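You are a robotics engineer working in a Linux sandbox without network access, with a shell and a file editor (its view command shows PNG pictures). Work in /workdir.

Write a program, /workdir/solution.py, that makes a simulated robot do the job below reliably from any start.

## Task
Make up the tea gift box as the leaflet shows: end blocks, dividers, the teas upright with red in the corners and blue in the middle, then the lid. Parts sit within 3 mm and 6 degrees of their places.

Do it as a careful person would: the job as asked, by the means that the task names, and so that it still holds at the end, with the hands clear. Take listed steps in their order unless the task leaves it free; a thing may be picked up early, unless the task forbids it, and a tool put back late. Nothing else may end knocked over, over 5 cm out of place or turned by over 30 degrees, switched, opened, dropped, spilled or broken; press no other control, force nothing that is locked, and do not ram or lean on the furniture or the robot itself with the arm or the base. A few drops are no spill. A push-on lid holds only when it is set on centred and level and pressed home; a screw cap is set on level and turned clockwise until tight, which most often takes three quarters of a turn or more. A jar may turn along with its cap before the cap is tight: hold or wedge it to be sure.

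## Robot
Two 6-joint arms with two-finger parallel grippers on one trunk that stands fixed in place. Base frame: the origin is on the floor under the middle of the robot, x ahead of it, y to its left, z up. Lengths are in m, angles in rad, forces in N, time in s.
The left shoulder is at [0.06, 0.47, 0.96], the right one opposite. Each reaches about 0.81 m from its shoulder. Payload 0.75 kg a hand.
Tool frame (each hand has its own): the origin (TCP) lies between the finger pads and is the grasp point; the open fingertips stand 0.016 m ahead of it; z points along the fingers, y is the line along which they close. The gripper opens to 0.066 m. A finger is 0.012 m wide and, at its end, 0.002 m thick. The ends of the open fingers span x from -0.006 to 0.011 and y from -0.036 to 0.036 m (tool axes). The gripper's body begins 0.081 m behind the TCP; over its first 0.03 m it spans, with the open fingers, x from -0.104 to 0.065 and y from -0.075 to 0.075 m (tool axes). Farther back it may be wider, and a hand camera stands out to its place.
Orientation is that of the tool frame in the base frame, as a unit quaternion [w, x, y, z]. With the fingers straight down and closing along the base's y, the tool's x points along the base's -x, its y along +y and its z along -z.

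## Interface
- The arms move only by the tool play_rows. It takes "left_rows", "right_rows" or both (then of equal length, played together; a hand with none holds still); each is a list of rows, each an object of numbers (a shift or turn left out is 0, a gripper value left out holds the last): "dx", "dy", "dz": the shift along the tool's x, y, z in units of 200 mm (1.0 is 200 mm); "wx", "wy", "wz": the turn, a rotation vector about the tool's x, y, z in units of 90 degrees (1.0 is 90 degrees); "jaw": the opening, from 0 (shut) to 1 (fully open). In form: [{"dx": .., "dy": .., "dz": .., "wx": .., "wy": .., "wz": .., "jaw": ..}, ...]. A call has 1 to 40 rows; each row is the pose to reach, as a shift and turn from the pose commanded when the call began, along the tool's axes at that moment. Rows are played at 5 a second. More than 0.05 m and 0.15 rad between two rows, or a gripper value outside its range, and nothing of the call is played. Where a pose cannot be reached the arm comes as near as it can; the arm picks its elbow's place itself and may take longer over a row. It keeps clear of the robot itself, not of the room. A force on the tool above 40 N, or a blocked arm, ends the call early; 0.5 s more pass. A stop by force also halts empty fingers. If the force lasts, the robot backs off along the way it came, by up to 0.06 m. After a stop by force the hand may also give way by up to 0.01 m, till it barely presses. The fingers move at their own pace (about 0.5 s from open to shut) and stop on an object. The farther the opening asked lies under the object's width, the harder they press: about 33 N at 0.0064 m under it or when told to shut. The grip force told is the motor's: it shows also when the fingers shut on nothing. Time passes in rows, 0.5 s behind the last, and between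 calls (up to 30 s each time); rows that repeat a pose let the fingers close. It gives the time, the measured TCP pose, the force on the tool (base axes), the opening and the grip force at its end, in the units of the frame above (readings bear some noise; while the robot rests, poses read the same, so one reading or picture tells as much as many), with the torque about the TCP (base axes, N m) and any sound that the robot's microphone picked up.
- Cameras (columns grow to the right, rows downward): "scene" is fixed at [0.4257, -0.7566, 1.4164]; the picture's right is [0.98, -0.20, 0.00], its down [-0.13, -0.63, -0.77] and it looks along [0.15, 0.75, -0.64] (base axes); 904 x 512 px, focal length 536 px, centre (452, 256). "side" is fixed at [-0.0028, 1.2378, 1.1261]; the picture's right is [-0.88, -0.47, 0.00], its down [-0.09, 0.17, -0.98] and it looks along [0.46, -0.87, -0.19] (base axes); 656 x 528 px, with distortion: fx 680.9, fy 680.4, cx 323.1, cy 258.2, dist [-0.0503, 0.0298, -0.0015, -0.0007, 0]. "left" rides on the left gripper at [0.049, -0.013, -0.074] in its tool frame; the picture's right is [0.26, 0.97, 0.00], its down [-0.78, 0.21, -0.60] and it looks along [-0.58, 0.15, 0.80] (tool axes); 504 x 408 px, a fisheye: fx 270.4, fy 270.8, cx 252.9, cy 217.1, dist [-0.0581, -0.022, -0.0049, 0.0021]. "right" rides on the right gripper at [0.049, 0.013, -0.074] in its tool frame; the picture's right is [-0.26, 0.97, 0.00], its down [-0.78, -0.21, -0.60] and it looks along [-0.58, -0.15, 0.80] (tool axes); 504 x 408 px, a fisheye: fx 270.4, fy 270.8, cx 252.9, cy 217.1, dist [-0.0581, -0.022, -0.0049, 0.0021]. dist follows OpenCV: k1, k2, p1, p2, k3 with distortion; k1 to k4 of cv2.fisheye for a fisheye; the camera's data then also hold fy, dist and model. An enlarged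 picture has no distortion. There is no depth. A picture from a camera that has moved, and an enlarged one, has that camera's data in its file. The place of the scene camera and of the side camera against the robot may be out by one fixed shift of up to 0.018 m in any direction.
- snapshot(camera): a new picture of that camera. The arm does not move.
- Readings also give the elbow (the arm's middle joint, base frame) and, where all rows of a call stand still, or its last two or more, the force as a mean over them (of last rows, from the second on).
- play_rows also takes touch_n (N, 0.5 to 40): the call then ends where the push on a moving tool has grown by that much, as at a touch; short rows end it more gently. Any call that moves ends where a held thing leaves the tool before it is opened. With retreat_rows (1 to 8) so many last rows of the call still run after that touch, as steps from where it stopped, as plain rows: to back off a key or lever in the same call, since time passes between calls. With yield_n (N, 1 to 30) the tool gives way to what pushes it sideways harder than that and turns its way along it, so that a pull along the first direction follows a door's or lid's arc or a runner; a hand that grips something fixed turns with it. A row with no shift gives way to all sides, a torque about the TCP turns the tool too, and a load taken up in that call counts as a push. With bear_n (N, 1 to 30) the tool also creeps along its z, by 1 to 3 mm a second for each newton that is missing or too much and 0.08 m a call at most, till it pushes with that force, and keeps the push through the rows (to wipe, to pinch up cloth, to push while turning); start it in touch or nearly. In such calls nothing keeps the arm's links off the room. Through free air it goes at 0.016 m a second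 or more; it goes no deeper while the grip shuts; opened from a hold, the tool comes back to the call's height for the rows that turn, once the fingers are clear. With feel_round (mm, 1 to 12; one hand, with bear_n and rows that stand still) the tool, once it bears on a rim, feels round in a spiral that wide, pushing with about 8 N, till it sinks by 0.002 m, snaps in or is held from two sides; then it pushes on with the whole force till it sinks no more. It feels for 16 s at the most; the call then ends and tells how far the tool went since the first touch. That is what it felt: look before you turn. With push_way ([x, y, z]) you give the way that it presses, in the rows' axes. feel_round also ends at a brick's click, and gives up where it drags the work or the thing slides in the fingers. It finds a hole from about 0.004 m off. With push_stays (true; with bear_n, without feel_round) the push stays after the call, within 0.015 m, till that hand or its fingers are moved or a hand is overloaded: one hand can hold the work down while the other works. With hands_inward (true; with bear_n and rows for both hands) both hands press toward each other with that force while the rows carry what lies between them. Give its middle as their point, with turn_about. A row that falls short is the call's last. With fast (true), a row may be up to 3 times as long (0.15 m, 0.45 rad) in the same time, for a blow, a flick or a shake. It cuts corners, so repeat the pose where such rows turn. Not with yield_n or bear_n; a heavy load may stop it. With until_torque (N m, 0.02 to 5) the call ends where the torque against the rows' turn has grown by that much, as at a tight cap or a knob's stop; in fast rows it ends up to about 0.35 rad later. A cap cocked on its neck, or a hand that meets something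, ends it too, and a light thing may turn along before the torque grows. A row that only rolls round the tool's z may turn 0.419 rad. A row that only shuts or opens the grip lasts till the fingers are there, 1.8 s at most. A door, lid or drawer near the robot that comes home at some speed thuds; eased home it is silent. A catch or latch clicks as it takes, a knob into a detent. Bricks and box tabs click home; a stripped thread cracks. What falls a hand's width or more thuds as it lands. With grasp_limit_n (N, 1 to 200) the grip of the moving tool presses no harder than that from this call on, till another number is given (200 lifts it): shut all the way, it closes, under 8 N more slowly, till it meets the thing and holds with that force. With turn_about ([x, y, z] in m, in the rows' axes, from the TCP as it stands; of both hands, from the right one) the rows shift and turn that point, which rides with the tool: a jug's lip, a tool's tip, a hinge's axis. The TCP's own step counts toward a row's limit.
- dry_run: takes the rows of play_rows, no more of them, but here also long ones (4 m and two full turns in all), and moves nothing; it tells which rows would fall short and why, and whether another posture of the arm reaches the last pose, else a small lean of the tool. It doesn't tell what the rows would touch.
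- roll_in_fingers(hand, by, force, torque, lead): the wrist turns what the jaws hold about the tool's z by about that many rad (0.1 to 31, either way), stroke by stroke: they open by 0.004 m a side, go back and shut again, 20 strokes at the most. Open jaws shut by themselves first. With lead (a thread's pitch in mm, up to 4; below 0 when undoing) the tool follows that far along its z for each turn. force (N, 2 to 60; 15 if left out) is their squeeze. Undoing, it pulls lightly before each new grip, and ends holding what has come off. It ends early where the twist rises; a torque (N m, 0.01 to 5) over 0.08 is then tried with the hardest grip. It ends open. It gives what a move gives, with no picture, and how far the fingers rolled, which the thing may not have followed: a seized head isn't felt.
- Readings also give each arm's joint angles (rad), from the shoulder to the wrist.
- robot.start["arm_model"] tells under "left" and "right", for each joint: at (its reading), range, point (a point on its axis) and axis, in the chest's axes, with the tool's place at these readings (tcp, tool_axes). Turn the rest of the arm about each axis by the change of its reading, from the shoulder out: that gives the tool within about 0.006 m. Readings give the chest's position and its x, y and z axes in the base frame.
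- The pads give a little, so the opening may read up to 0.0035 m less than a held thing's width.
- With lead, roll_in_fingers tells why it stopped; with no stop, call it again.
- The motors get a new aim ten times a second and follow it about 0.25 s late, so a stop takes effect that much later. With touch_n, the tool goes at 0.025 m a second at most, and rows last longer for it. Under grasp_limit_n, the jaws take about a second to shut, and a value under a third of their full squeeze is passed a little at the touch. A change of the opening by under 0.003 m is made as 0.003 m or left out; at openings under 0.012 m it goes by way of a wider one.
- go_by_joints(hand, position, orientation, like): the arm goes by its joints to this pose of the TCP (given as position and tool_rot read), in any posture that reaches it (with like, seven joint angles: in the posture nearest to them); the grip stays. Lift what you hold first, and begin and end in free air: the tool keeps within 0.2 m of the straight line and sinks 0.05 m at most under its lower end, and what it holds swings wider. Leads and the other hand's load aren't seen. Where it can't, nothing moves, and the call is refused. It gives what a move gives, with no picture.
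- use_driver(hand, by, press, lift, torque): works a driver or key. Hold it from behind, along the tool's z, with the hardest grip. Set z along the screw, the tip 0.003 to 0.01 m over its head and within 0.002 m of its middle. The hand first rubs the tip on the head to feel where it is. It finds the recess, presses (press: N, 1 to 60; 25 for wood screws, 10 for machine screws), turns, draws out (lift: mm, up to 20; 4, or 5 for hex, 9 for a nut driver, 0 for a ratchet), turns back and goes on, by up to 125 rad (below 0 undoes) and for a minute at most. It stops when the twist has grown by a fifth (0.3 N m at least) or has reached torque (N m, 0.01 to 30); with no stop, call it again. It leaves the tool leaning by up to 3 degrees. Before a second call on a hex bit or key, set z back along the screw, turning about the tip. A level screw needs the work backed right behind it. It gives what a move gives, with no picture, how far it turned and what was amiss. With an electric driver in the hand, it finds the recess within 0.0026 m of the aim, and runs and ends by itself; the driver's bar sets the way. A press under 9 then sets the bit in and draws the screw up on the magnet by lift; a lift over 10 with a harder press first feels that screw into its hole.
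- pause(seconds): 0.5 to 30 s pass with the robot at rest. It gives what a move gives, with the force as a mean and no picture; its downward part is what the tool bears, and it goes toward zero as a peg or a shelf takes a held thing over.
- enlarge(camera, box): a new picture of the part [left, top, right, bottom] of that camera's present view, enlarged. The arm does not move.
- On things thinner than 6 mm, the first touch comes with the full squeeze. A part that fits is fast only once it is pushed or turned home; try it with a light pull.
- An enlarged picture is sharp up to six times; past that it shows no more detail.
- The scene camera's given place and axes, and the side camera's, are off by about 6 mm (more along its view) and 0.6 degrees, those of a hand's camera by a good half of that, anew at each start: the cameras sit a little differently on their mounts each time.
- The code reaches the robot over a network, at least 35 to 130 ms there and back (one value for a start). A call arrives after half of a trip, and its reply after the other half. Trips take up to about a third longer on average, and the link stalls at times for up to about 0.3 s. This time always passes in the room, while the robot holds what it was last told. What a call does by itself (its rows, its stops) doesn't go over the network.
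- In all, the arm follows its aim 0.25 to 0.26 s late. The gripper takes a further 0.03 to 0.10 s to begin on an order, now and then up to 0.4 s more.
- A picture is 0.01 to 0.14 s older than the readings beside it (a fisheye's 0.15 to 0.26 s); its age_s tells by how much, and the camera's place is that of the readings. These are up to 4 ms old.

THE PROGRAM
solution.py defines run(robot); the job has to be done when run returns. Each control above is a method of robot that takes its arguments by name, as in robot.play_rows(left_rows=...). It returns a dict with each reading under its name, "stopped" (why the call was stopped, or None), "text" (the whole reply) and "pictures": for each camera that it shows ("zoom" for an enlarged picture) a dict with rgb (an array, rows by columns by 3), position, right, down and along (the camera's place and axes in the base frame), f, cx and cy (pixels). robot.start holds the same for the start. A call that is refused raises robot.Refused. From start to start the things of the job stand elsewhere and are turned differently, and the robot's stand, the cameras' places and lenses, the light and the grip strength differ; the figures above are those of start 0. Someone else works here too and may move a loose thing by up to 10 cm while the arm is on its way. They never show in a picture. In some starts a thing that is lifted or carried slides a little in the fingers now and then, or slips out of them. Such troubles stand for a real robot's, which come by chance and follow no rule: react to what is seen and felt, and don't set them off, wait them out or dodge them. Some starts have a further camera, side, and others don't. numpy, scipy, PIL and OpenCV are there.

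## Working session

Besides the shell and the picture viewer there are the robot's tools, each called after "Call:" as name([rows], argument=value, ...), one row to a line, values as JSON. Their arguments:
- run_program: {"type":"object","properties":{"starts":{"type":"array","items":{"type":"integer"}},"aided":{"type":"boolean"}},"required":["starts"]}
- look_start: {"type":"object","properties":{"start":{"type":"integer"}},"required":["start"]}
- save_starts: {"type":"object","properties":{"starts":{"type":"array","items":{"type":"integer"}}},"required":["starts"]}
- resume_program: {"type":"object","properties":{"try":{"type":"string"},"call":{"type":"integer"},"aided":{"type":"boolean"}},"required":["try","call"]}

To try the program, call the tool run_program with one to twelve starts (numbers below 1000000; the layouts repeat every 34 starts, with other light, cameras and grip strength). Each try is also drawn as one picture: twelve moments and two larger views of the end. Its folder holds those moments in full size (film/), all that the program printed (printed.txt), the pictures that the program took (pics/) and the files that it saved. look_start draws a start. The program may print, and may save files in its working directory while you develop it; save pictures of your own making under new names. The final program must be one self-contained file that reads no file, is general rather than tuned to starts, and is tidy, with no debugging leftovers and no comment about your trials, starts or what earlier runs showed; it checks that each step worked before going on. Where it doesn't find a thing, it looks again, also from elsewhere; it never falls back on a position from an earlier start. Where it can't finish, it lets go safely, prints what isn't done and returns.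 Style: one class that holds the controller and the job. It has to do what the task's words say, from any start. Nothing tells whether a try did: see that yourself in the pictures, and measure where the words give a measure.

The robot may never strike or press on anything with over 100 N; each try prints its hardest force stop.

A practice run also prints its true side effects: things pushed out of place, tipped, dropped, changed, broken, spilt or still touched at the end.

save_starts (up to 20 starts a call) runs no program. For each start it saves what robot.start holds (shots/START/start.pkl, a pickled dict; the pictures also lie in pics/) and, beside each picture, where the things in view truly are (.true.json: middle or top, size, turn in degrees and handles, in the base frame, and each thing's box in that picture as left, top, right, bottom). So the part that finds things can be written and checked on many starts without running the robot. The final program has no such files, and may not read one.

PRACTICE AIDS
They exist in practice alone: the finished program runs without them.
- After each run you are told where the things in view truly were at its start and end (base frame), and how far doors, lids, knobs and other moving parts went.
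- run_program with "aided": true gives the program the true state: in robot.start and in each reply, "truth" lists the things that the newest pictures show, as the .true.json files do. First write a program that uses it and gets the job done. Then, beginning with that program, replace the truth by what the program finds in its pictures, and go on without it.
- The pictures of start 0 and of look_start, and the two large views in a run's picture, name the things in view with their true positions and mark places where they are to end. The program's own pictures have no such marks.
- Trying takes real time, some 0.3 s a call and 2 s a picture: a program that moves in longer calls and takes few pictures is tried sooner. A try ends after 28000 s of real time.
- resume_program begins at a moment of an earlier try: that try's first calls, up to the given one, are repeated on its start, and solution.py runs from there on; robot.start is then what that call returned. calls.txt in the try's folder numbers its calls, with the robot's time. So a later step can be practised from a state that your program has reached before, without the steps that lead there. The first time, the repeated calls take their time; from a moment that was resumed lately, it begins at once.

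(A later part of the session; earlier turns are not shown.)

```bash
cd /workdir && cat src/40_model* src/45_look*
```

```text
class TeaBoxJob:
    """Makes up the tea gift box, and holds the controller that it is done with.

    All that is known of the arms' errors and of the things' places is kept in one Kalman filter. Its
    nodes are poses on a parent (the stand, an arm's link, a hand, the box); the hands' cameras feed it.
    """

    def __init__(self, robot):
        self.robot, self.reply = robot, robot.start
        self.troubles = (Setback, robot.Refused, ValueError)    # the last: a fit or a plan has no solution
        self.rng = np.random.default_rng(0)
        self.cov, self.nodes, self.things = np.zeros((0, 0)), [], []
        self.stand = self.add_node(None, shift(z=-BENCH_HEIGHT), (0, 0, 12, 0.3, 0.3, 0))
        self.arms = [self.make_arm('left', 1), self.make_arm('right', -1)]
        self.eye = Bag(name='scene', mount=np.eye(4), gains=None, hand=self.add_node(
            self.stand, camera_pose(robot.start['pictures']['scene']), (12, 12, 15, 0.6, 0.6, 0.6)))
        for kind, count in COUNTS.items():
            for _ in range(count):
                self.add_thing(kind, None, np.eye(4), np.zeros(6)).lost = True
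        self.box, self.rack, self.leaflet = (self.of_kind(kind)[0] for kind in ('box', 'rack', 'leaflet'))
        self.rack.form = FULL_RACK
        self.bench, self.move, self.setbacks, self.drift = None, None, 0, np.zeros(2)
        self.filled = [None] * len(PLACES)

    # ------------------------------------------------------------ what is known

    @staticmethod
    def variances(sigmas):
        return np.diag((np.array(sigmas) * np.repeat([MM, DEG], 3)) ** 2)

    def add_node(self, parent, local, sigmas):
        """sigmas: the doubt along and about its own axes, in millimetres and degrees."""
        node = Bag(at=slice(len(self.cov), len(self.cov) + 6), parent=parent, pose=local, rates=np.eye(6))
        self.cov = block_diag(self.cov, self.variances(sigmas))
        self.nodes.append(node)
        return node

    def make_arm(self, name, side):
        arm = Bag(name=name, side=side, shoulder=shift(0.06, 0.47 * side, 0.96), offsets=np.zeros(6),
                  gains=None, opening=JAW_SPAN, command=None, q=None, parked=False, rising=np.zeros(6, bool),
                  lag=np.zeros((2, 6)))
        arm.base = self.add_node(self.stand, arm.shoulder, (3, 3, 3, 0.4, 0.4, 0.4))
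        arm.links = self.add_node(arm.base, np.eye(4), np.zeros(6))
        self.cov[arm.links.at, arm.links.at] = np.diag((np.array([1.5, 0.8, 0.8, 4.5, 2, 3.5]) * DEG) ** 2)
        arm.wrist = self.add_node(arm.links, np.eye(4), (2, 2, 2, 0.4, 0.4, 0.4))
        arm.hand = self.add_node(arm.wrist, np.eye(4), np.zeros(6))
        read = self.read_pose(arm)
        arm.mount = arm.given_mount = inv(read) @ camera_pose(self.robot.start['pictures'][name])
        self.set_joints(arm, read)
        return arm

    def read_pose(self, arm):
        w, x, y, z = self.reply[arm.name + '_tool_rot']
        return pose(Rotation.from_quat([x, y, z, w]).as_matrix(), self.reply[arm.name + '_position'])

    def set_joints(self, arm, read):
        """Takes in a read tool pose. The hand's own small error is forgotten as the arm moves."""
        q = arm_joints(inv(arm.shoulder) @ read)
        kept = 0.0 if arm.q is None else math.exp(-np.abs(q - arm.q).sum() / 0.6)
        arm.q, at = q, arm.hand.at
        arm.links.pose, arm.links.rates = arm_pose(q + arm.offsets)
        arm.hand.pose = twist(kept * untwist(arm.hand.pose))
        self.cov[at] *= kept
        self.cov[:, at] *= kept
        self.cov[at, at] += (1.005 - kept ** 2) * self.variances((0.7, 0.7, 0.7, 0.22, 0.22, 0.22))

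    def where(self, node):
        return np.eye(4) if node is None else self.where(node.parent) @ node.pose

    def rates(self, node):
        """How the node twists, in its own frame, with the filter's state."""
        if node is None:
            return np.zeros((6, len(self.cov)))
        rates = adjoint(inv(node.pose)) @ self.rates(node.parent)
        rates[:, node.at] += node.rates
        return rates

    def relative(self, thing, node):
        """A thing's pose in the frame of a node, and how it twists there with the filter's state."""
        T = inv(self.where(node)) @ self.where(thing)
        return T, self.rates(thing) - adjoint(inv(T)) @ self.rates(node)

    def turn_frame(self, thing, turn):
        """Turns a thing's own frame about its axis."""
        thing.pose, rates = thing.pose @ turn, adjoint(inv(turn))
        self.cov[thing.at] = rates @ self.cov[thing.at]
        self.cov[:, thing.at] = self.cov[:, thing.at] @ rates.T

    def put(self, thing, parent, local, sigmas):
        """Forgets all about where a thing was."""
        thing.parent, thing.pose = parent, local
        self.cov[thing.at] = self.cov[:, thing.at] = 0
        self.cov[thing.at, thing.at] = self.variances(sigmas)

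    def add_thing(self, kind, parent, local, sigmas):
        thing = self.add_node(parent, local, sigmas)
        vars(thing).update(kind=kind, form=SHAPES[kind], lost=False, sides_known=True)
        self.things.append(thing)
        return thing

    def of_kind(self, *kinds):
        return [thing for thing in self.things if thing.kind in kinds]

    def on_bench(self):
        return [thing for thing in self.things if thing.parent is None and not thing.lost]

    def correct(self, change):
        for node in self.nodes:
            if change[node.at].any():
                node.pose = node.pose @ twist(change[node.at])
        for arm in self.arms:
            arm.offsets = arm.offsets + change[arm.links.at]
            arm.links.pose, arm.links.rates = arm_pose(arm.q + arm.offsets)

    def surprise(self, arm, thing, fit):
        """The squared number of standard deviations by which a fit differs from what was expected."""
        T, rates = self.relative(thing, arm.hand)
        off = untwist(inv(fit.pose) @ inv(arm.mount) @ T)
        return off @ np.linalg.solve(np.eye(6) + fit.information @ rates @ self.cov @ rates.T, fit.information @ off)

    def fuse(self, arm, thing, fit):
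        """Takes a fit of a thing in this arm's picture into the filter."""
        change = np.zeros(len(self.cov))
        for _ in range(4):
            T, rates = self.relative(thing, arm.hand)
            off = untwist(inv(fit.pose) @ inv(arm.mount) @ T) - rates @ change
            shared = self.cov @ rates.T
            gain = shared @ np.linalg.inv(np.eye(6) + fit.information @ rates @ shared)
            step = gain @ (fit.pull - fit.information @ off) - change
            self.correct(step)
            change += step
            if np.abs(step).max() < 3 * MM:
                break
        self.cov -= gain @ fit.information @ shared.T
        self.cov = (self.cov + self.cov.T) / 2

    # ------------------------------------------------------------ looking

    def settle(self):
        """A picture is a little older than its readings, so the arms have to be at rest for it."""
        self.take_reply(self.robot.pause(seconds=0.5))

    def photograph(self, arm):
        tall = self.move and self.move.thing.kind in DIVIDERS
        return self.robot.enlarge(camera=arm.name, box=TALL_PICTURE if tall else PICTURE)['pictures']['zoom']

    def enter(self, arm, picture):
        """Makes the filter's arm stand as it did for this picture."""
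        self.set_joints(arm, camera_pose(picture) @ inv(arm.given_mount))
        return view_of(picture, arm.gains)

    def overview(self, point, radius):
        """The scene camera's view of a ball round a point.

        Its pose is let drift, so that it tells little more than how things stand to each other.
        """
        eye, whole = self.eye, self.robot.start['pictures']['scene']
        x, y, z = apply(inv(self.camera(eye)), point)
        size, half = np.array(whole['rgb'].shape[1::-1]), radius / z * whole['f']
        middle = np.clip(np.array([x, y]) / z * whole['f'] + (whole['cx'], whole['cy']), half, size - half)
        box = np.clip([middle - half, middle + half], 0, size).round().astype(int)
        picture = self.robot.enlarge(camera='scene', box=box.ravel().tolist())['pictures']['zoom']
        if eye.gains is None:
            eye.gains = white_balance([picture])
        self.cov[eye.hand.at, eye.hand.at] += self.variances((1, 1, 2, 0.05, 0.05, 0.15))
        return view_of(picture, eye.gains)

    def camera(self, arm):
        return self.where(arm.hand) @ arm.mount

    def calibrate_camera(self, arm, pictures):
        """Measures the camera's colour cast, and its place on the hand from the open fingers."""
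        gains = white_balance(pictures)
        view = view_of(dict(pictures[0], rgb=np.median([picture['rgb'] for picture in pictures], 0)), gains)
        fingers = (fingers_shape(arm.opening, DARK), inv(arm.given_mount) @ PINCH)
        carry = adjoint(inv(fingers[1]))
        spread = carry @ self.variances((5, 5, 5, 0.25, 0.25, 0.25)) @ carry.T
        fit = max((match(view, fingers, [], spread, self.rng) for _ in range(4)), key=lambda fit: fit.support)
        if fit.support < 0.8 - 0.1 * self.setbacks:
            raise Setback(f'the {arm.name} camera does not make out its fingers')
        arm.gains, arm.mount = gains, PINCH @ inv(fit.pose)

    def robot_parts(self, arm):
        """The shapes and poses of the parts of the robot that this arm's camera, or the scene camera, may see."""
        if arm is not self.eye:
            return [(fingers_shape(arm.opening), self.where(arm.hand) @ PINCH)]
        parts = []
        for arm in self.arms:
            waist, shoulder, elbow = (arm.q + arm.offsets)[:3]
            upper = self.where(arm.base) @ pose(rot_z(waist) @ rot_y(shoulder + BEND))
            parts += self.robot_parts(arm) + [(GRIPPER, self.where(arm.hand)), (LINK, upper),
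                                              (LINK, upper @ pose(rot_y(elbow - BEND), (0, 0, UPPER_ARM)))]
        return parts

    def scene(self, arm, without=()):
        """The items that this arm's camera has before it."""
        back = inv(self.camera(arm))
        things = [(thing.form, self.where(thing)) for thing in self.things if not thing.lost and thing not in without]
        return [(form, back @ T) for form, T in self.robot_parts(arm) + things]

    def freedom(self, thing, share):
        """The covariance of the twist by which a thing may have shifted unnoticed; share is how disturbed it is.

        A held part pivots in the fingers long before it shifts in any other way.
        """
        if thing.parent is None:
            return share ** 2 * self.variances((3, 3, 0, 0, 0, 3))
        if thing.parent in self.things:
            tips = LEANING * 6 * DEG * (thing.kind == 'block' and not all(self.filled[:4]))
            return share ** 2 * (self.variances((1.0, 1.0, 0.3, 0.3, 0.3, 0.8)) + np.outer(tips, tips))
        carry, rare = adjoint(inv(thing.pose) @ PINCH), min(share, 1.0)
        sigmas = (2, 0.3 * rare, 2.5 * rare, 1.2 * rare, 5, 2 if len(thing.form.drums) else 0.5 * rare)
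        return share ** 2 * carry @ self.variances(sigmas) @ carry.T

    def loosen(self, thing, share):
        self.cov[thing.at, thing.at] += self.freedom(thing, share)

    def fit_thing(self, arm, view, thing, guess=None, form=None, slack=0.3):
        """Fits a thing near where it is expected, or near a guess of its pose and form."""
        T, rates = self.relative(thing, arm.hand)
        spread = rates @ self.cov @ rates.T + self.freedom(thing, slack) + self.variances([0.05] * 6)
        if guess is not None:
            T, rows = inv(self.where(arm.hand)) @ guess, [0, 1, 5]
            spread += self.variances((30, 30, 0, 0, 0, 30))
            seen = spread[np.ix_(rows, rows)] + self.variances((5, 5, 0, 0, 0, 6))[np.ix_(rows, rows)]
            spread -= spread[:, rows] @ np.linalg.solve(seen, spread[rows])
        others = self.scene(arm, [thing] + [other for other in self.things if other.parent is thing])
        others += [(other.form, inv(arm.mount) @ T @ other.pose) for other in self.things
                   if other.parent is thing and not other.lost]
        return match(view, (form or thing.form, inv(arm.mount) @ T), others, spread, self.rng)

    @staticmethod
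    def convincing(thing, fit, least):
        """Enough of the edges and of the colour have to be borne out; with nearly all edges, less colour will do."""
        printed = thing.kind in ('rack', 'leaflet') + DIVIDERS
        colour = 0.18 * (thing.kind in TEAS) if fit.support > 0.9 and fit.share > 3.5 else 0.42
        return fit.support > least - 0.12 * printed and fit.cover >= colour

    def check(self, arm, view, thing):
        """Follows a thing in a picture: True if it is there, False if not, None if that can't be told."""
        if thing.kind in DIVIDERS and self.filled[MIDDLE]:
            return None
        best = None
        for slack in (0.3, 1.2) + (2.5,) * (thing not in self.filled):
            fit = self.fit_thing(arm, view, thing, slack=slack)
            if fit is None or fit.share < (0.55 if slack < 1 and thing in self.filled else 1.0):
                break
            if best is None or fit.support > best.support + 0.06:
                best, needed = fit, slack
            if self.convincing(thing, best, 0.82):
                break
        if best is None:
            return None
        if not self.convincing(thing, best, 0.7 if needed < 1 else 0.76):
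            return False if best.share > 3 and best.support < (0.75 if best.cover < 0.35 else 0.55) else None
        for count in range(6):
            if self.surprise(arm, thing, best) < 25:
                self.loosen(thing, 0.02)
                self.fuse(arm, thing, best)
                thing.lost = False
                return True
            self.loosen(thing, needed * 1.5 ** count)
            if count > 2 and best.support > 0.9:
                self.cov[arm.hand.at, arm.hand.at] += self.variances((2, 2, 2, 0.6, 0.6, 0.6))
        return None

    def follow(self, arm, view, focus=(), extra=3, sure=()):
        """Checks the things of the focus and the nearest others in view; gives those that were seen.

        One that is missing from the bench is sought nearby, unless it is sure to be there.
        """
        back, seen = inv(self.camera(arm)), []
        middles = [(apply(back @ self.where(thing), thing.form.middle), thing) for thing in self.things
                   if not thing.lost and thing not in focus and thing.kind != 'leaflet']
        near = [(np.linalg.norm(at) / math.sqrt(thing.form.radius), thing) for at, thing in middles
                if at[2] > 0.03 and inside(view, project(view, at), -view.f * thing.form.radius / at[2] / 2)]
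        for thing in list(focus) + [thing for _, thing in sorted(near, key=lambda pair: pair[0])]:
            if len(seen) >= len(focus) + extra:
                break
            found = self.check(arm, view, thing)
            if found:
                seen.append(thing)
            elif found is False and thing.parent is None and thing not in sure:
                if self.detect(arm, view, thing, within=0.16):
                    seen.append(thing)
                elif thing is not self.box and np.linalg.norm(apply(back, thing.pose[:3, 3])) < 0.32:
                    thing.lost = True
        return seen

    def look(self, arm, *focus, extra=2):
        """Looks with a hand's camera, and at the box with the scene camera too; gives what was seen."""
        seen = []
        self.settle()
        if self.box in focus:
            view = self.overview(apply(self.box.pose, (0, 0, 45 * MM)), 0.12)
            order = sorted(focus, key=lambda thing: (thing is not self.box, thing.parent is not self.box))
            seen = [thing for thing in order if self.check(self.eye, view, thing)]
        return seen + self.follow(arm, self.enter(arm, self.photograph(arm)), focus, extra, seen)

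    def detections(self, arm, view, thing, within=math.inf):
        """Fits of a thing wherever its outline shows on the bench and nothing else is known to be."""
        def taken(T):
            return any(flat_distance(other.form, other.pose, T[None, :3, 3]) < 2 * MM
                       for other in self.on_bench() if other is not thing)

        fits, was, camera, hiding = [], self.where(thing), self.camera(arm), self.scene(arm, self.things)
        forms = [SHAPES[thing.kind], LYING[thing.kind]] if self.may_lie(thing) else [thing.form]
        forms += [ON_END] * (thing.form is ON_END)
        count = 3 + COUNTS[thing.kind]
        for form, guess in [(form, hit) for form in forms for hit in outline_hits(view, camera, form, hiding, count)]:
            guess = turned_like(guess, was, max(form.repeats, 2))
            if np.linalg.norm(guess[:2, 3] - was[:2, 3]) > within or taken(guess):
                continue
            if thing.kind == 'leaflet' and abs(yaw_of(guess)) > 25 * DEG:
                continue
            fit = self.fit_thing(arm, view, thing, guess, form)
            if fit is not None and fit.share > (3 if thing.kind == 'leaflet' else 4) and not taken(camera @ fit.pose):
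                if fit.cover > 0.55 or thing.kind == 'block' and fit.support > 0.93 and fit.share > 8:
                    fits.append(fit)
        return [fit for fit in fits if self.convincing(thing, fit, 0.88 - 0.03 * (thing.kind in ('rack', 'leaflet')))]

    def may_lie(self, thing):
        """Once the work has begun, a tea or a block may have fallen over."""
        return thing.kind in LYING and self.bench is not None

    @staticmethod
    def merit(fit):
        return fit.support * min(fit.share, 8) ** 0.2

    def adopt(self, arm, thing, fit):
        """Takes a thing to be where a fit has it."""
        T = self.camera(arm) @ fit.pose
        if thing.lost or fit.form is not thing.form or self.surprise(arm, thing, fit) > 25:
            self.put(thing, None, flat(T[0, 3], T[1, 3], yaw_of(T)), (60, 60, 0, 0, 0, 20))
            thing.sides_known = not (thing.kind == 'block' or thing.form is FULL_RACK or self.may_lie(thing))
        thing.form, thing.lost = fit.form, False
        self.fuse(arm, thing, fit)

    def detect(self, arm, view, thing, within=math.inf):
        fits = self.detections(arm, view, thing, within)
        if fits:
            self.adopt(arm, thing, max(fits, key=self.merit))
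        return bool(fits)

    def aim_at(self, arm, point, distance, roll=0.0, least_tilt=0):
        """The most upright tool pose in reach that has a point well in the camera's view."""
        apart = np.array(point[:2]) - self.where(arm.base)[:2, 3]
        yaw = math.atan2(apart[1], apart[0])
        tools = np.array([shift(*point[:2], 0.03) @ pointing(yaw, tilt * DEG) @ flat(0, 0, roll, -distance)
                          for tilt in range(least_tilt, 61, 4)])
        return tools[np.argmin(self.strain(arm, tools) + np.arange(len(tools)) * 0.3)]

    def scan(self, arm, shots):
        """Looks for lost things in pictures.

        The box comes first, as it shows the arm's errors best, and the leaflet before the teas that it depicts.
        """
        for picture in shots:
            if self.detect(arm, self.enter(arm, picture), self.box):
                break
        for picture in shots:
            view = self.enter(arm, picture)
            self.follow(arm, view, extra=20)
            for kind in ('box', 'lid', 'block') + (() if self.leaflet.lost else TEAS):
                for thing in self.of_kind(kind):
                    if thing.lost and not self.detect(arm, view, thing):
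                        break
        for thing in self.of_kind('rack', 'leaflet'):
            found = [(fit, picture) for picture in shots if thing.lost
                     for fit in self.detections(arm, self.enter(arm, picture), thing)]
            if found:
                fit, picture = max(found, key=lambda pair: self.merit(pair[0]))
                self.enter(arm, picture)
                self.adopt(arm, thing, fit)
        self.take_reply(self.reply)

    def survey(self, arm, aims):
        """Takes pictures of these points of the bench and looks for lost things in them."""
        shots = []
        self.make_room(arm)
        for x, y in aims:
            self.travel(arm, self.aim_at(arm, (x, y), 0.33 + 0.4 * max(x - 0.65, 0)))
            self.settle()
            shots.append(self.photograph(arm))
        self.park(arm)
        if arm.gains is None:
            self.calibrate_camera(arm, shots)
        for _ in range(3):
            lost = sum(thing.lost for thing in self.things)
            self.scan(arm, shots)
            if sum(thing.lost for thing in self.things) in (0, lost):
                break

    def inspect(self, thing):
        """Looks closely at a block, the rack or a tea that may have fallen, to learn which way round it is."""
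        for roll in (0.0, 0.7, -0.7):
            ways = [(arm, self.aim_at(arm, thing.pose[:2, 3], distance, roll)) for arm in self.free_arms()
                    for distance in (0.11 + thing.form.radius * 0.4, 0.2)]
            arm, tool = min(ways, key=lambda way: self.strain(*way) + 20 * gap(way[1], thing.pose)[0])
            self.hover(arm, tool, JAW_SPAN, apply(tool, hand_points(JAW_SPAN))[:, 2].min() - CLEAR)
            self.settle()
            view = self.enter(arm, self.photograph(arm))
            if self.may_lie(thing):
                self.detect(arm, view, thing, within=0.05)
            if thing not in self.follow(arm, view, [thing]):
                continue
            evidence = self.side_evidence(arm, view, thing)
            if abs(evidence) > 1:
                self.turn_frame(thing, flat(0, 0, math.pi * (evidence < 0)))
                thing.sides_known = True
                return
        thing.lost = True
        raise Setback(f'it is not seen which way round the {thing.kind} stands')

    def side_evidence(self, arm, view, thing):
        """Over 1 if a block's grooves, the rack's long dividers or a tea's top are where they are taken to be."""
        if (thing.kind in TEAS) != bool(thing.form.upright):
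            return math.inf
        (spots, step), marks = MARKS[thing.kind], []
        for turn in (0, math.pi):
            T = inv(self.camera(arm)) @ thing.pose @ flat(0, 0, turn)
            notch, *rim = (lookup(view.levels, project(view, apply(T, (spots + np.multiply(k, step)) * MM)))
                           for k in (0, -1, 1))
            marks.append(np.abs(notch - np.mean(rim, 0)).mean() + 0.1)
        return math.log(marks[0] / marks[1], 1.7)

    def split_rack(self):
        """From here on the dividers are things of their own."""
        self.rack.form = SHAPES['rack']
        for kind, at in RACK_PLACES:
            self.add_thing(kind, self.rack, shift(*at), (2, 0.4, 0.5, 1.5, 0.3, 0.4))
```

```bash
cd /workdir && cat src/50_move* src/55_plan*
```

```text
    # ------------------------------------------------------------ moving the arms

    def joints_for(self, arm, tools):
        """The joint readings at which the hand truly has these poses."""
        return arm_joints(inv(self.where(arm.base)) @ tools @ inv(arm.wrist.pose @ arm.hand.pose)) - arm.offsets

    def strain(self, arm, tools, weight=1.0):
        """What it costs the arm to hold the hand at these poses.

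        It is least exact when stretched, and a part of the joints' slack is used only as a last resort.
        """
        q = self.joints_for(arm, tools)
        awkward = (np.maximum(1.4 - q[..., 2], 0) / 0.5) ** 2 + (q[..., 3] / 0.9) ** 2 + (q[..., 5] / 2.7) ** 4
        slack = (np.maximum(JOINT_LOW - q, q - JOINT_HIGH) / JOINT_SLACK).max(-1)
        return weight * awkward + np.where(slack > 0.6, UNREACHABLE, (slack > 0) * (15 + 12 * slack))

    def take_reply(self, reply):
        self.reply = reply
        for arm in self.arms:
            self.set_joints(arm, self.read_pose(arm))
            arm.opening = reply[arm.name + '_opening']

    def send(self, arm, aims, opening, **options):
        """Plays rows that lead through these commanded poses; False if the call was stopped."""
        poses = [arm.command]
        for aim in aims:
            last, (distance, angle) = poses[-1], gap(poses[-1], aim)
            count = int(max(distance / 0.046, angle / 0.14)) + 1
            poses += [between(last, aim, (k + 1) / count) for k in range(count)]
        jaw = {} if opening is None else {'jaw': min(max(opening / JAW_SPAN, 0.0), 1.0)}
        for first in range(1, len(poses), 40):
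            steps = [untwist(inv(arm.command) @ T) / np.repeat([0.2, math.pi / 2], 3) for T in poses[first:first + 40]]
            rows = [dict(zip(('dx', 'dy', 'dz', 'wx', 'wy', 'wz'), step.tolist()), **jaw) for step in steps]
            self.take_reply(self.robot.play_rows(**{arm.name + '_rows': rows}, **options))
            arm.command = poses[first + len(rows) - 1]
            if self.reply['stopped']:
                return False
        return True

    def send_joints(self, arm, aim):
        """Commands joint angles outright, which lands more exactly than rows; False if it was stopped."""
        goal = arm_pose(aim)[0]
        T = arm.shoulder @ goal
        x, y, z, w = Rotation.from_matrix(T[:3, :3]).as_quat().tolist()
        try:
            reply = self.robot.go_by_joints(hand=arm.name, position=T[:3, 3].tolist(), orientation=[w, x, y, z])
        except self.robot.Refused:
            return self.send(arm, [goal], None)
        arm.command = goal
        self.take_reply(reply)
        return not reply['stopped']

    def anchor(self, arm):
        """Where the commanded pose is not known, as after a stop, the arm is told to stay where it is."""
        arm.command = arm_pose(arm.q)[0]
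        self.send_joints(arm, np.maximum(arm.q - (usual_lag(arm.q) + arm.lag).mean(0), JOINT_LOW - JOINT_SLACK))

    def play(self, arm, path, learn=0.35, opening=None):
        """Moves through joint readings. Each joint is aimed past by what it lags on its way up or down.

        The lags are learnt from moves through free air.
        """
        if ((path < JOINT_LOW - JOINT_SLACK) | (path > JOINT_HIGH + JOINT_SLACK)).any():
            raise Setback(f'a pose is beyond the {arm.name} arm')
        stuck, aims, arm.parked = arm.q, [], False
        for q in path:
            moves = np.abs(q - stuck) > 2.5e-3
            arm.rising, stuck = np.where(moves, q > stuck, arm.rising), np.where(moves, q, stuck)
            aims.append(q - np.where(arm.rising, *(usual_lag(q) + arm.lag)))
        if len(aims) == 1 and opening is None:
            arrived = self.send_joints(arm, aims[0])
        else:
            arrived = self.send(arm, [arm_pose(q)[0] for q in aims], opening)
        if not arrived:
            why = self.reply['stopped']
            self.anchor(arm)
            raise Setback(why)
        miss = np.clip(arm.q - path[-1], -0.012, 0.012) * np.where([arm.rising, ~arm.rising], 1, 0.2)
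        arm.lag = np.clip(arm.lag + learn * miss, -0.014, 0.014)

    def line(self, arm, goal, step=25 * MM):
        """The joint readings on the straight way to a tool pose."""
        start = self.where(arm.hand)
        distance, angle = gap(start, goal)
        count = int(max(distance / step, angle / 0.12)) + 1
        return self.joints_for(arm, np.array([between(start, goal, (k + 1) / count) for k in range(count)]))

    def glide(self, arm, goal, step=25 * MM, learn=0.35):
        self.play(arm, self.line(arm, goal, step), learn)

    def lift(self, arm, height):
        """Lifts the hand as straight as its joints allow."""
        path = self.line(arm, lifted(self.where(arm.hand), height))
        self.play(arm, np.clip(path, JOINT_LOW - JOINT_SLACK, JOINT_HIGH + JOINT_SLACK))

    def home_in(self, arm, goal, points, axes, tolerance, tries=5):
        """Comes down to a tool pose, again and again, until these points of the tool are within tolerance.

        Joints that always come the same way lag the same, so each try makes up for the last one's miss.
        """
        end = self.joints_for(arm, goal)
        run = self.joints_for(arm, lifted(goal, 9 * MM)) - end
        run = np.copysign(np.maximum(np.abs(run), 8e-3), run)
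        for count in range(tries):
            off = (apply(self.where(arm.hand), points) - apply(goal, points)) @ axes
            if (np.abs(off) < tolerance * (1 + 0.12 * count)).all():
                return
            if count or off[:, 2].min() < 6 * MM:
                self.play(arm, (end + run)[None])
            self.play(arm, end[None], learn=0.6)

    def outer_points(self, arm):
        """Points around the hand and its load, in the tool's frame."""
        loads = [apply(thing.pose, corners_of(thing.form)) for thing in self.things if thing.parent is arm.hand]
        return np.vstack([hand_points(arm.opening)] + loads)

    def clear_height(self):
        """The height from which on the hand and its load pass over the parts."""
        return CLEAR * (2 if any(thing.form is ON_END for thing in self.on_bench()) else 1)

    def headroom(self, arm, points, q):
        """By how much these points of the hand pass over the parts, the robot's stand and the leaflet."""
        points = apply(self.where(arm.base) @ arm_pose(q + arm.offsets)[0] @ arm.wrist.pose, points)
        room = points[:, 2] - self.clear_height() - 45 * MM * (points[:, 0] < STAND_FRONT)
        if not self.leaflet.lost:
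            room = np.minimum(room, distance_to(self.leaflet.form, self.leaflet.pose, points) - 28 * MM)
        return room.min()

    def rise(self, arm):
        """Lifts the hand straight up until all of it and of its load is over the parts."""
        under = self.clear_height() - apply(self.where(arm.hand), self.outer_points(arm))[:, 2].min()
        if under > 8 * MM:
            self.lift(arm, under)

    def travel(self, arm, goal, opening=None):
        """Goes to a raised tool pose by the joints, lifting the shoulder wherever the way is not clear."""
        self.rise(arm)
        end, points = self.joints_for(arm, goal), self.outer_points(arm)
        least = min(0, *(self.headroom(arm, points, q) for q in (arm.q, end)))
        path = np.linspace(arm.q, end, int(np.abs(end - arm.q).max() / 0.1) + 3)[1:]
        for q in path[:-1]:
            while q[1] > JOINT_LOW[1] and self.headroom(arm, points, q) < least:
                q[1] -= 0.01
        path = np.vstack([np.clip(path, JOINT_LOW - JOINT_SLACK, JOINT_HIGH + JOINT_SLACK), end])
        self.play(arm, path, 0.2, opening)

    def park(self, arm):
        if not arm.parked:
            self.travel(arm, shift(0.3, 0.62 * arm.side, 0.27) @ pointing(0.5 * arm.side))
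            arm.parked = True

    def make_room(self, arm):
        for other in self.arms:
            if other is not arm:
                self.park(other)

    def free_arms(self):
        return [arm for arm in self.arms if self.move is None or arm is not self.move.arm]

    # ------------------------------------------------------------ planning
    # Costs come in arrays that end in the axes arm, symmetry of the part, grasp.

    def clearance(self, points, without):
        """The least distance from the known things of each set of points."""
        least = points[..., 2].min(-1)
        for thing in self.things:
            if not thing.lost and thing not in without:
                least = np.minimum(least, distance_to(thing.form, self.where(thing), points).min(-1))
        return least

    def crowding(self, tools, opening, without):
        room = self.clearance(carry_points(tools, hand_points(opening)), without)
        return UNREACHABLE * (room < 2.5 * MM) + (np.maximum(10 * MM - room, 0) / (5 * MM)) ** 2

    def drop_height(self, tools, thing):
        """How far over its place a part has to be let go so that the fingers touch nothing else."""
        heights = np.arange(0, 21, 4) * MM
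        points = carry_points(tools, hand_points(GRIPS[thing.kind].width + 6 * MM))
        room = np.array([self.clearance(points + (0, 0, height), [thing]) for height in heights])
        return np.where(room > 1.5 * MM, heights.reshape((-1,) + (1,) * (room.ndim - 1)), 1.0).min(0)

    @staticmethod
    def tools_at(form, poses, grasps):
        return (poses[..., None, :, :] @ symmetries(form))[..., None, :, :] @ grasps

    def plain_tools(self, kind, poses):
        return self.tools_at(SHAPES[kind], poses, GRIPS[kind].tools[GRIPS[kind].plain])

    def hold_costs(self, tools, weight=0.6, lift=CLEAR):
        return np.stack([np.maximum(self.strain(arm, tools, weight), self.strain(arm, lifted(tools, lift), weight))
                         for arm in self.arms], -3)

    def pick_costs(self, thing, plain=True, without=()):
        """After setbacks these are shaken up, so that the same grasp is not tried again and again."""
        grip = grip_of(thing)
        chosen = grip.plain | (not plain)
        tools = self.tools_at(thing.form, self.where(thing), grip.tools[chosen])
        costs = self.hold_costs(tools) + self.crowding(tools, grip.opening, [thing, *without]) + grip.cost[chosen]
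        return costs + self.rng.uniform(0, 1.5 * min(max(self.setbacks - 1, 0), 4), costs.shape)

    def put_costs(self, kind, poses):
        """What it costs to put parts in at these poses; a block goes in at a slant."""
        costs = self.hold_costs(self.plain_tools(kind, poses), GRIPS[kind].weight)
        if kind == 'block':
            square, *slanted = (self.hold_costs(self.plain_tools(kind, poses @ T))
                                for T in (BLOCK_ENTRY, *BLOCK_SLANTS))
            costs = np.max([costs, square, np.minimum(*slanted)], 0)
        return costs

    def place_costs(self, thing, index):
        seat = self.where(self.box) @ PLACES[index][1]
        drop = self.drop_height(self.plain_tools(thing.kind, seat), thing) / MM / (10 if thing.kind in TEAS else 0.5)
        return self.put_costs(thing.kind, seat) + np.minimum(drop ** 2, UNREACHABLE)

    def spare(self, kind):
        return [thing for thing in self.of_kind(kind) if not thing.lost and thing not in self.filled]

    def free_poses(self, form, count, margin):
        """Random poses at which a shape stands on the part of the bench that is known to be there."""
        poses = np.array([flat(*self.rng.uniform(*self.bench), self.rng.uniform(-math.pi, math.pi))
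                          for _ in range(count)])
        corners = carry_points(poses, corners_of(form))[..., :2]
        return poses[((corners > self.bench[0] + margin) & (corners < self.bench[1] - margin)).all((1, 2))]

    def sweeps(self, sites):
        """The poses through which the box is dragged to each site."""
        start = self.box.pose
        return np.array([[between(start, site, t) for t in np.linspace(0, 1, 11)] for site in sites])

    def in_the_way(self, sweeps):
        """The other things on the bench, and for each whether it is in the way of each sweep."""
        things = [thing for thing in self.on_bench() if thing is not self.box]
        room = np.array([flat_distance(self.box.form, sweeps, apply(thing.pose, footprint(thing.form)))
                         for thing in things])
        return things, (room < np.minimum(room[..., :1] - 2 * MM, 13 * MM)).any(-1)

    def drag_costs(self, sweeps):
        """The cost of each sweep for each arm and pinch of the box's wall."""
        poses = np.concatenate([sweeps, lifted(sweeps[:, [0, -1]], 55 * MM)], 1)
        costs = self.hold_costs(poses[:, :, None] @ WALL_PINCHES, 0.4, 0.0).max(-2)
        return costs + self.crowding(self.box.pose @ WALL_PINCHES, WALL_OPENING, [self.box]) + WALL_COSTS

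    def free_spots(self, thing, sweep=()):
        """Poses on the bench at which a part is clear of the others and of the box's way."""
        spots = self.free_poses(thing.form, 700, 0.0)
        obstacles = [(other.form, other.pose) for other in self.on_bench() if other is not thing]
        for form, T in obstacles + [(self.box.form, T) for T in sweep]:
            for own in filter(None, (thing.form, thing.form.upright)):
                spots = spots[flat_distance(own, spots, apply(T, footprint(form))) > 24 * MM]
        return spots

    def stages(self, thing, sweep=()):
        """Free spots for a part, and what it costs to bring it there and to pick it up again."""
        spots, grip, picks = self.free_spots(thing, sweep), grip_of(thing), self.pick_costs(thing, False)
        puts = self.hold_costs(self.tools_at(thing.form, spots, grip.ends @ grip.held))
        way = np.linalg.norm(spots[:, :2, 3] - thing.pose[:2, 3], axis=1)[:, None, None]
        return Bag(spots=spots, picks=picks, puts=puts, there=picks.min(-2) + puts.min(-2) + way + EXTRA_MOVE,
                   again=puts.min(-2)[..., grip.plain] + grip.cost[grip.plain])

    def fetch_costs(self, thing):
        """What it costs to get a part into each plain grasp of each arm, by way of a spot if need be."""
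        costs = self.pick_costs(thing).min(-2)
        if thing.parent is None:
            stages = self.stages(thing)
            via = stages.there.min((1, 2), keepdims=True) + stages.again
            costs = np.minimum(costs, via.min(0, initial=UNREACHABLE))
        return np.minimum(costs, costs.min() + 20) if thing.parent is None else costs

    def site_costs(self, sites, places):
        """What it costs to fill these places with the box at each of some sites, and to get it away again."""
        total = self.hold_costs(sites[:, None, None] @ SIDE_PINCHES).min((1, 2, 3))
        for kind in dict.fromkeys(PLACES[index][0] for index in places):
            picks = np.array([self.fetch_costs(thing) for thing in self.spare(kind)])
            poses = sites[:, None] @ np.array([PLACES[index][1] for index in places if PLACES[index][0] == kind])
            puts = self.put_costs(kind, poses).min(-2)
            pairs = (puts[:, :, None] + picks).min((-2, -1))
            if kind in TEAS:
                total = total + (pairs.min(1).sum(1) + pairs.min(2).sum(1)) / 2
            else:
                both = [np.minimum(np.diagonal(order, 0, 1, 2), 3 * EXTRA_MOVE + order.min((1, 2))[:, None]).sum(1)
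                        for order in (pairs, pairs[:, ::-1])]
                total = total + np.minimum(*both)
        return total

    def choose_site(self, places, effort):
        """Where the box is best dragged for these places; None if that is not worth the effort."""
        sites = self.free_poses(self.box.form, 2500, 0.0)
        sweeps = self.sweeps(sites[np.abs(sites[:, 1, 3]) < 0.35])
        things, blocked = self.in_the_way(sweeps)
        costs = [self.stages(thing).there.min(initial=UNREACHABLE) if thing.kind in GRIPS else UNREACHABLE
                 for thing in things] @ blocked
        sweeps, costs = sweeps[costs < UNREACHABLE], costs[costs < UNREACHABLE]
        costs += [sum(np.multiply(gap(sweep[0], sweep[-1]), (4, 0.4))) for sweep in sweeps]
        costs += self.drag_costs(sweeps).min((1, 2)) + effort
        sites, costs = sweeps[costs < UNREACHABLE, -1], costs[costs < UNREACHABLE]
        best = np.argmin(np.r_[0, costs] + self.site_costs(np.concatenate([[self.box.pose], sites]), places))
        return sites[best - 1] if best else None

    def staging(self, thing, onward=0.0, sweep=()):
        """The best way to set a part down elsewhere, given what each arm and grasp cost from there on."""
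        stages, grip, turns = self.stages(thing, sweep), grip_of(thing), symmetries(thing.form)
        later = np.minimum(stages.again + onward, stages.again + 20 + np.min(onward)).min((1, 2), keepdims=True)
        total = stages.there + later
        for best in np.argsort(total, axis=None)[:80]:
            spot, side, grasp = np.unravel_index(best, total.shape)
            target = stages.spots[spot] @ turns[stages.puts[spot, side, :, grasp].argmin()] @ grip.ends[grasp]
            if self.crowding((target @ grip.held[grasp])[None], grip.opening, [thing])[0] < 1:
                return Bag(cost=total[spot, side, grasp], thing=thing, arm=self.arms[side], place=None, target=target,
                           turn=turns[stages.picks[side, :, grasp].argmin()], grasp=grip.tools[grasp],
                           held=grip.held[grasp])
        return Bag(cost=math.inf, thing=thing)

    def transfer(self, thing, index):
        """The best way to bring a part straight to a place in the box."""
        picks, puts = self.pick_costs(thing), self.place_costs(thing, index)
        total, grip, turns = picks.min(1) + puts.min(1), GRIPS[thing.kind], symmetries(thing.form)
        side, grasp = np.unravel_index(total.argmin(), total.shape)
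        return Bag(cost=total.min(), thing=thing, arm=self.arms[side], place=index, onward=puts.min(1),
                   turn=turns[picks[side, :, grasp].argmin()], grasp=grip.tools[grip.plain][grasp],
                   held=grip.held[grip.plain][grasp], target=PLACES[index][1] @ turns[puts[side, :, grasp].argmin()])

    def next_move(self, places):
        """The best next move toward filling one of the first kind of these places."""
        kind = PLACES[places[0]][0]
        moves = [self.transfer(thing, index) for thing in self.spare(kind) for index in places
                 if PLACES[index][0] == kind]
        best = min(moves, key=lambda move: move.cost)
        if best.cost > 2 * EXTRA_MOVE and best.thing.parent is None:
            onward = np.min([move.onward for move in moves], 0)
            best = min(best, self.staging(best.thing, onward), key=lambda move: move.cost)
        return best if best.cost < UNREACHABLE else self.clearing(best.thing)

    def clearing(self, thing):
        """The move that takes away the part which is most in the way of picking this one."""
        others = [other for other in self.on_bench() if other.kind in GRIPS and other is not thing]
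        if not self.pick_costs(thing, False, others).min() < UNREACHABLE <= self.pick_costs(thing, False).min():
            raise Setback(f'no way is found to move the {thing.kind}')
        other = min(others, key=lambda other: self.pick_costs(thing, False, [other]).min()
                    + 20 * gap(other.pose, self.where(thing))[0])
        return self.staging(other, sweep=[self.where(thing)])
```

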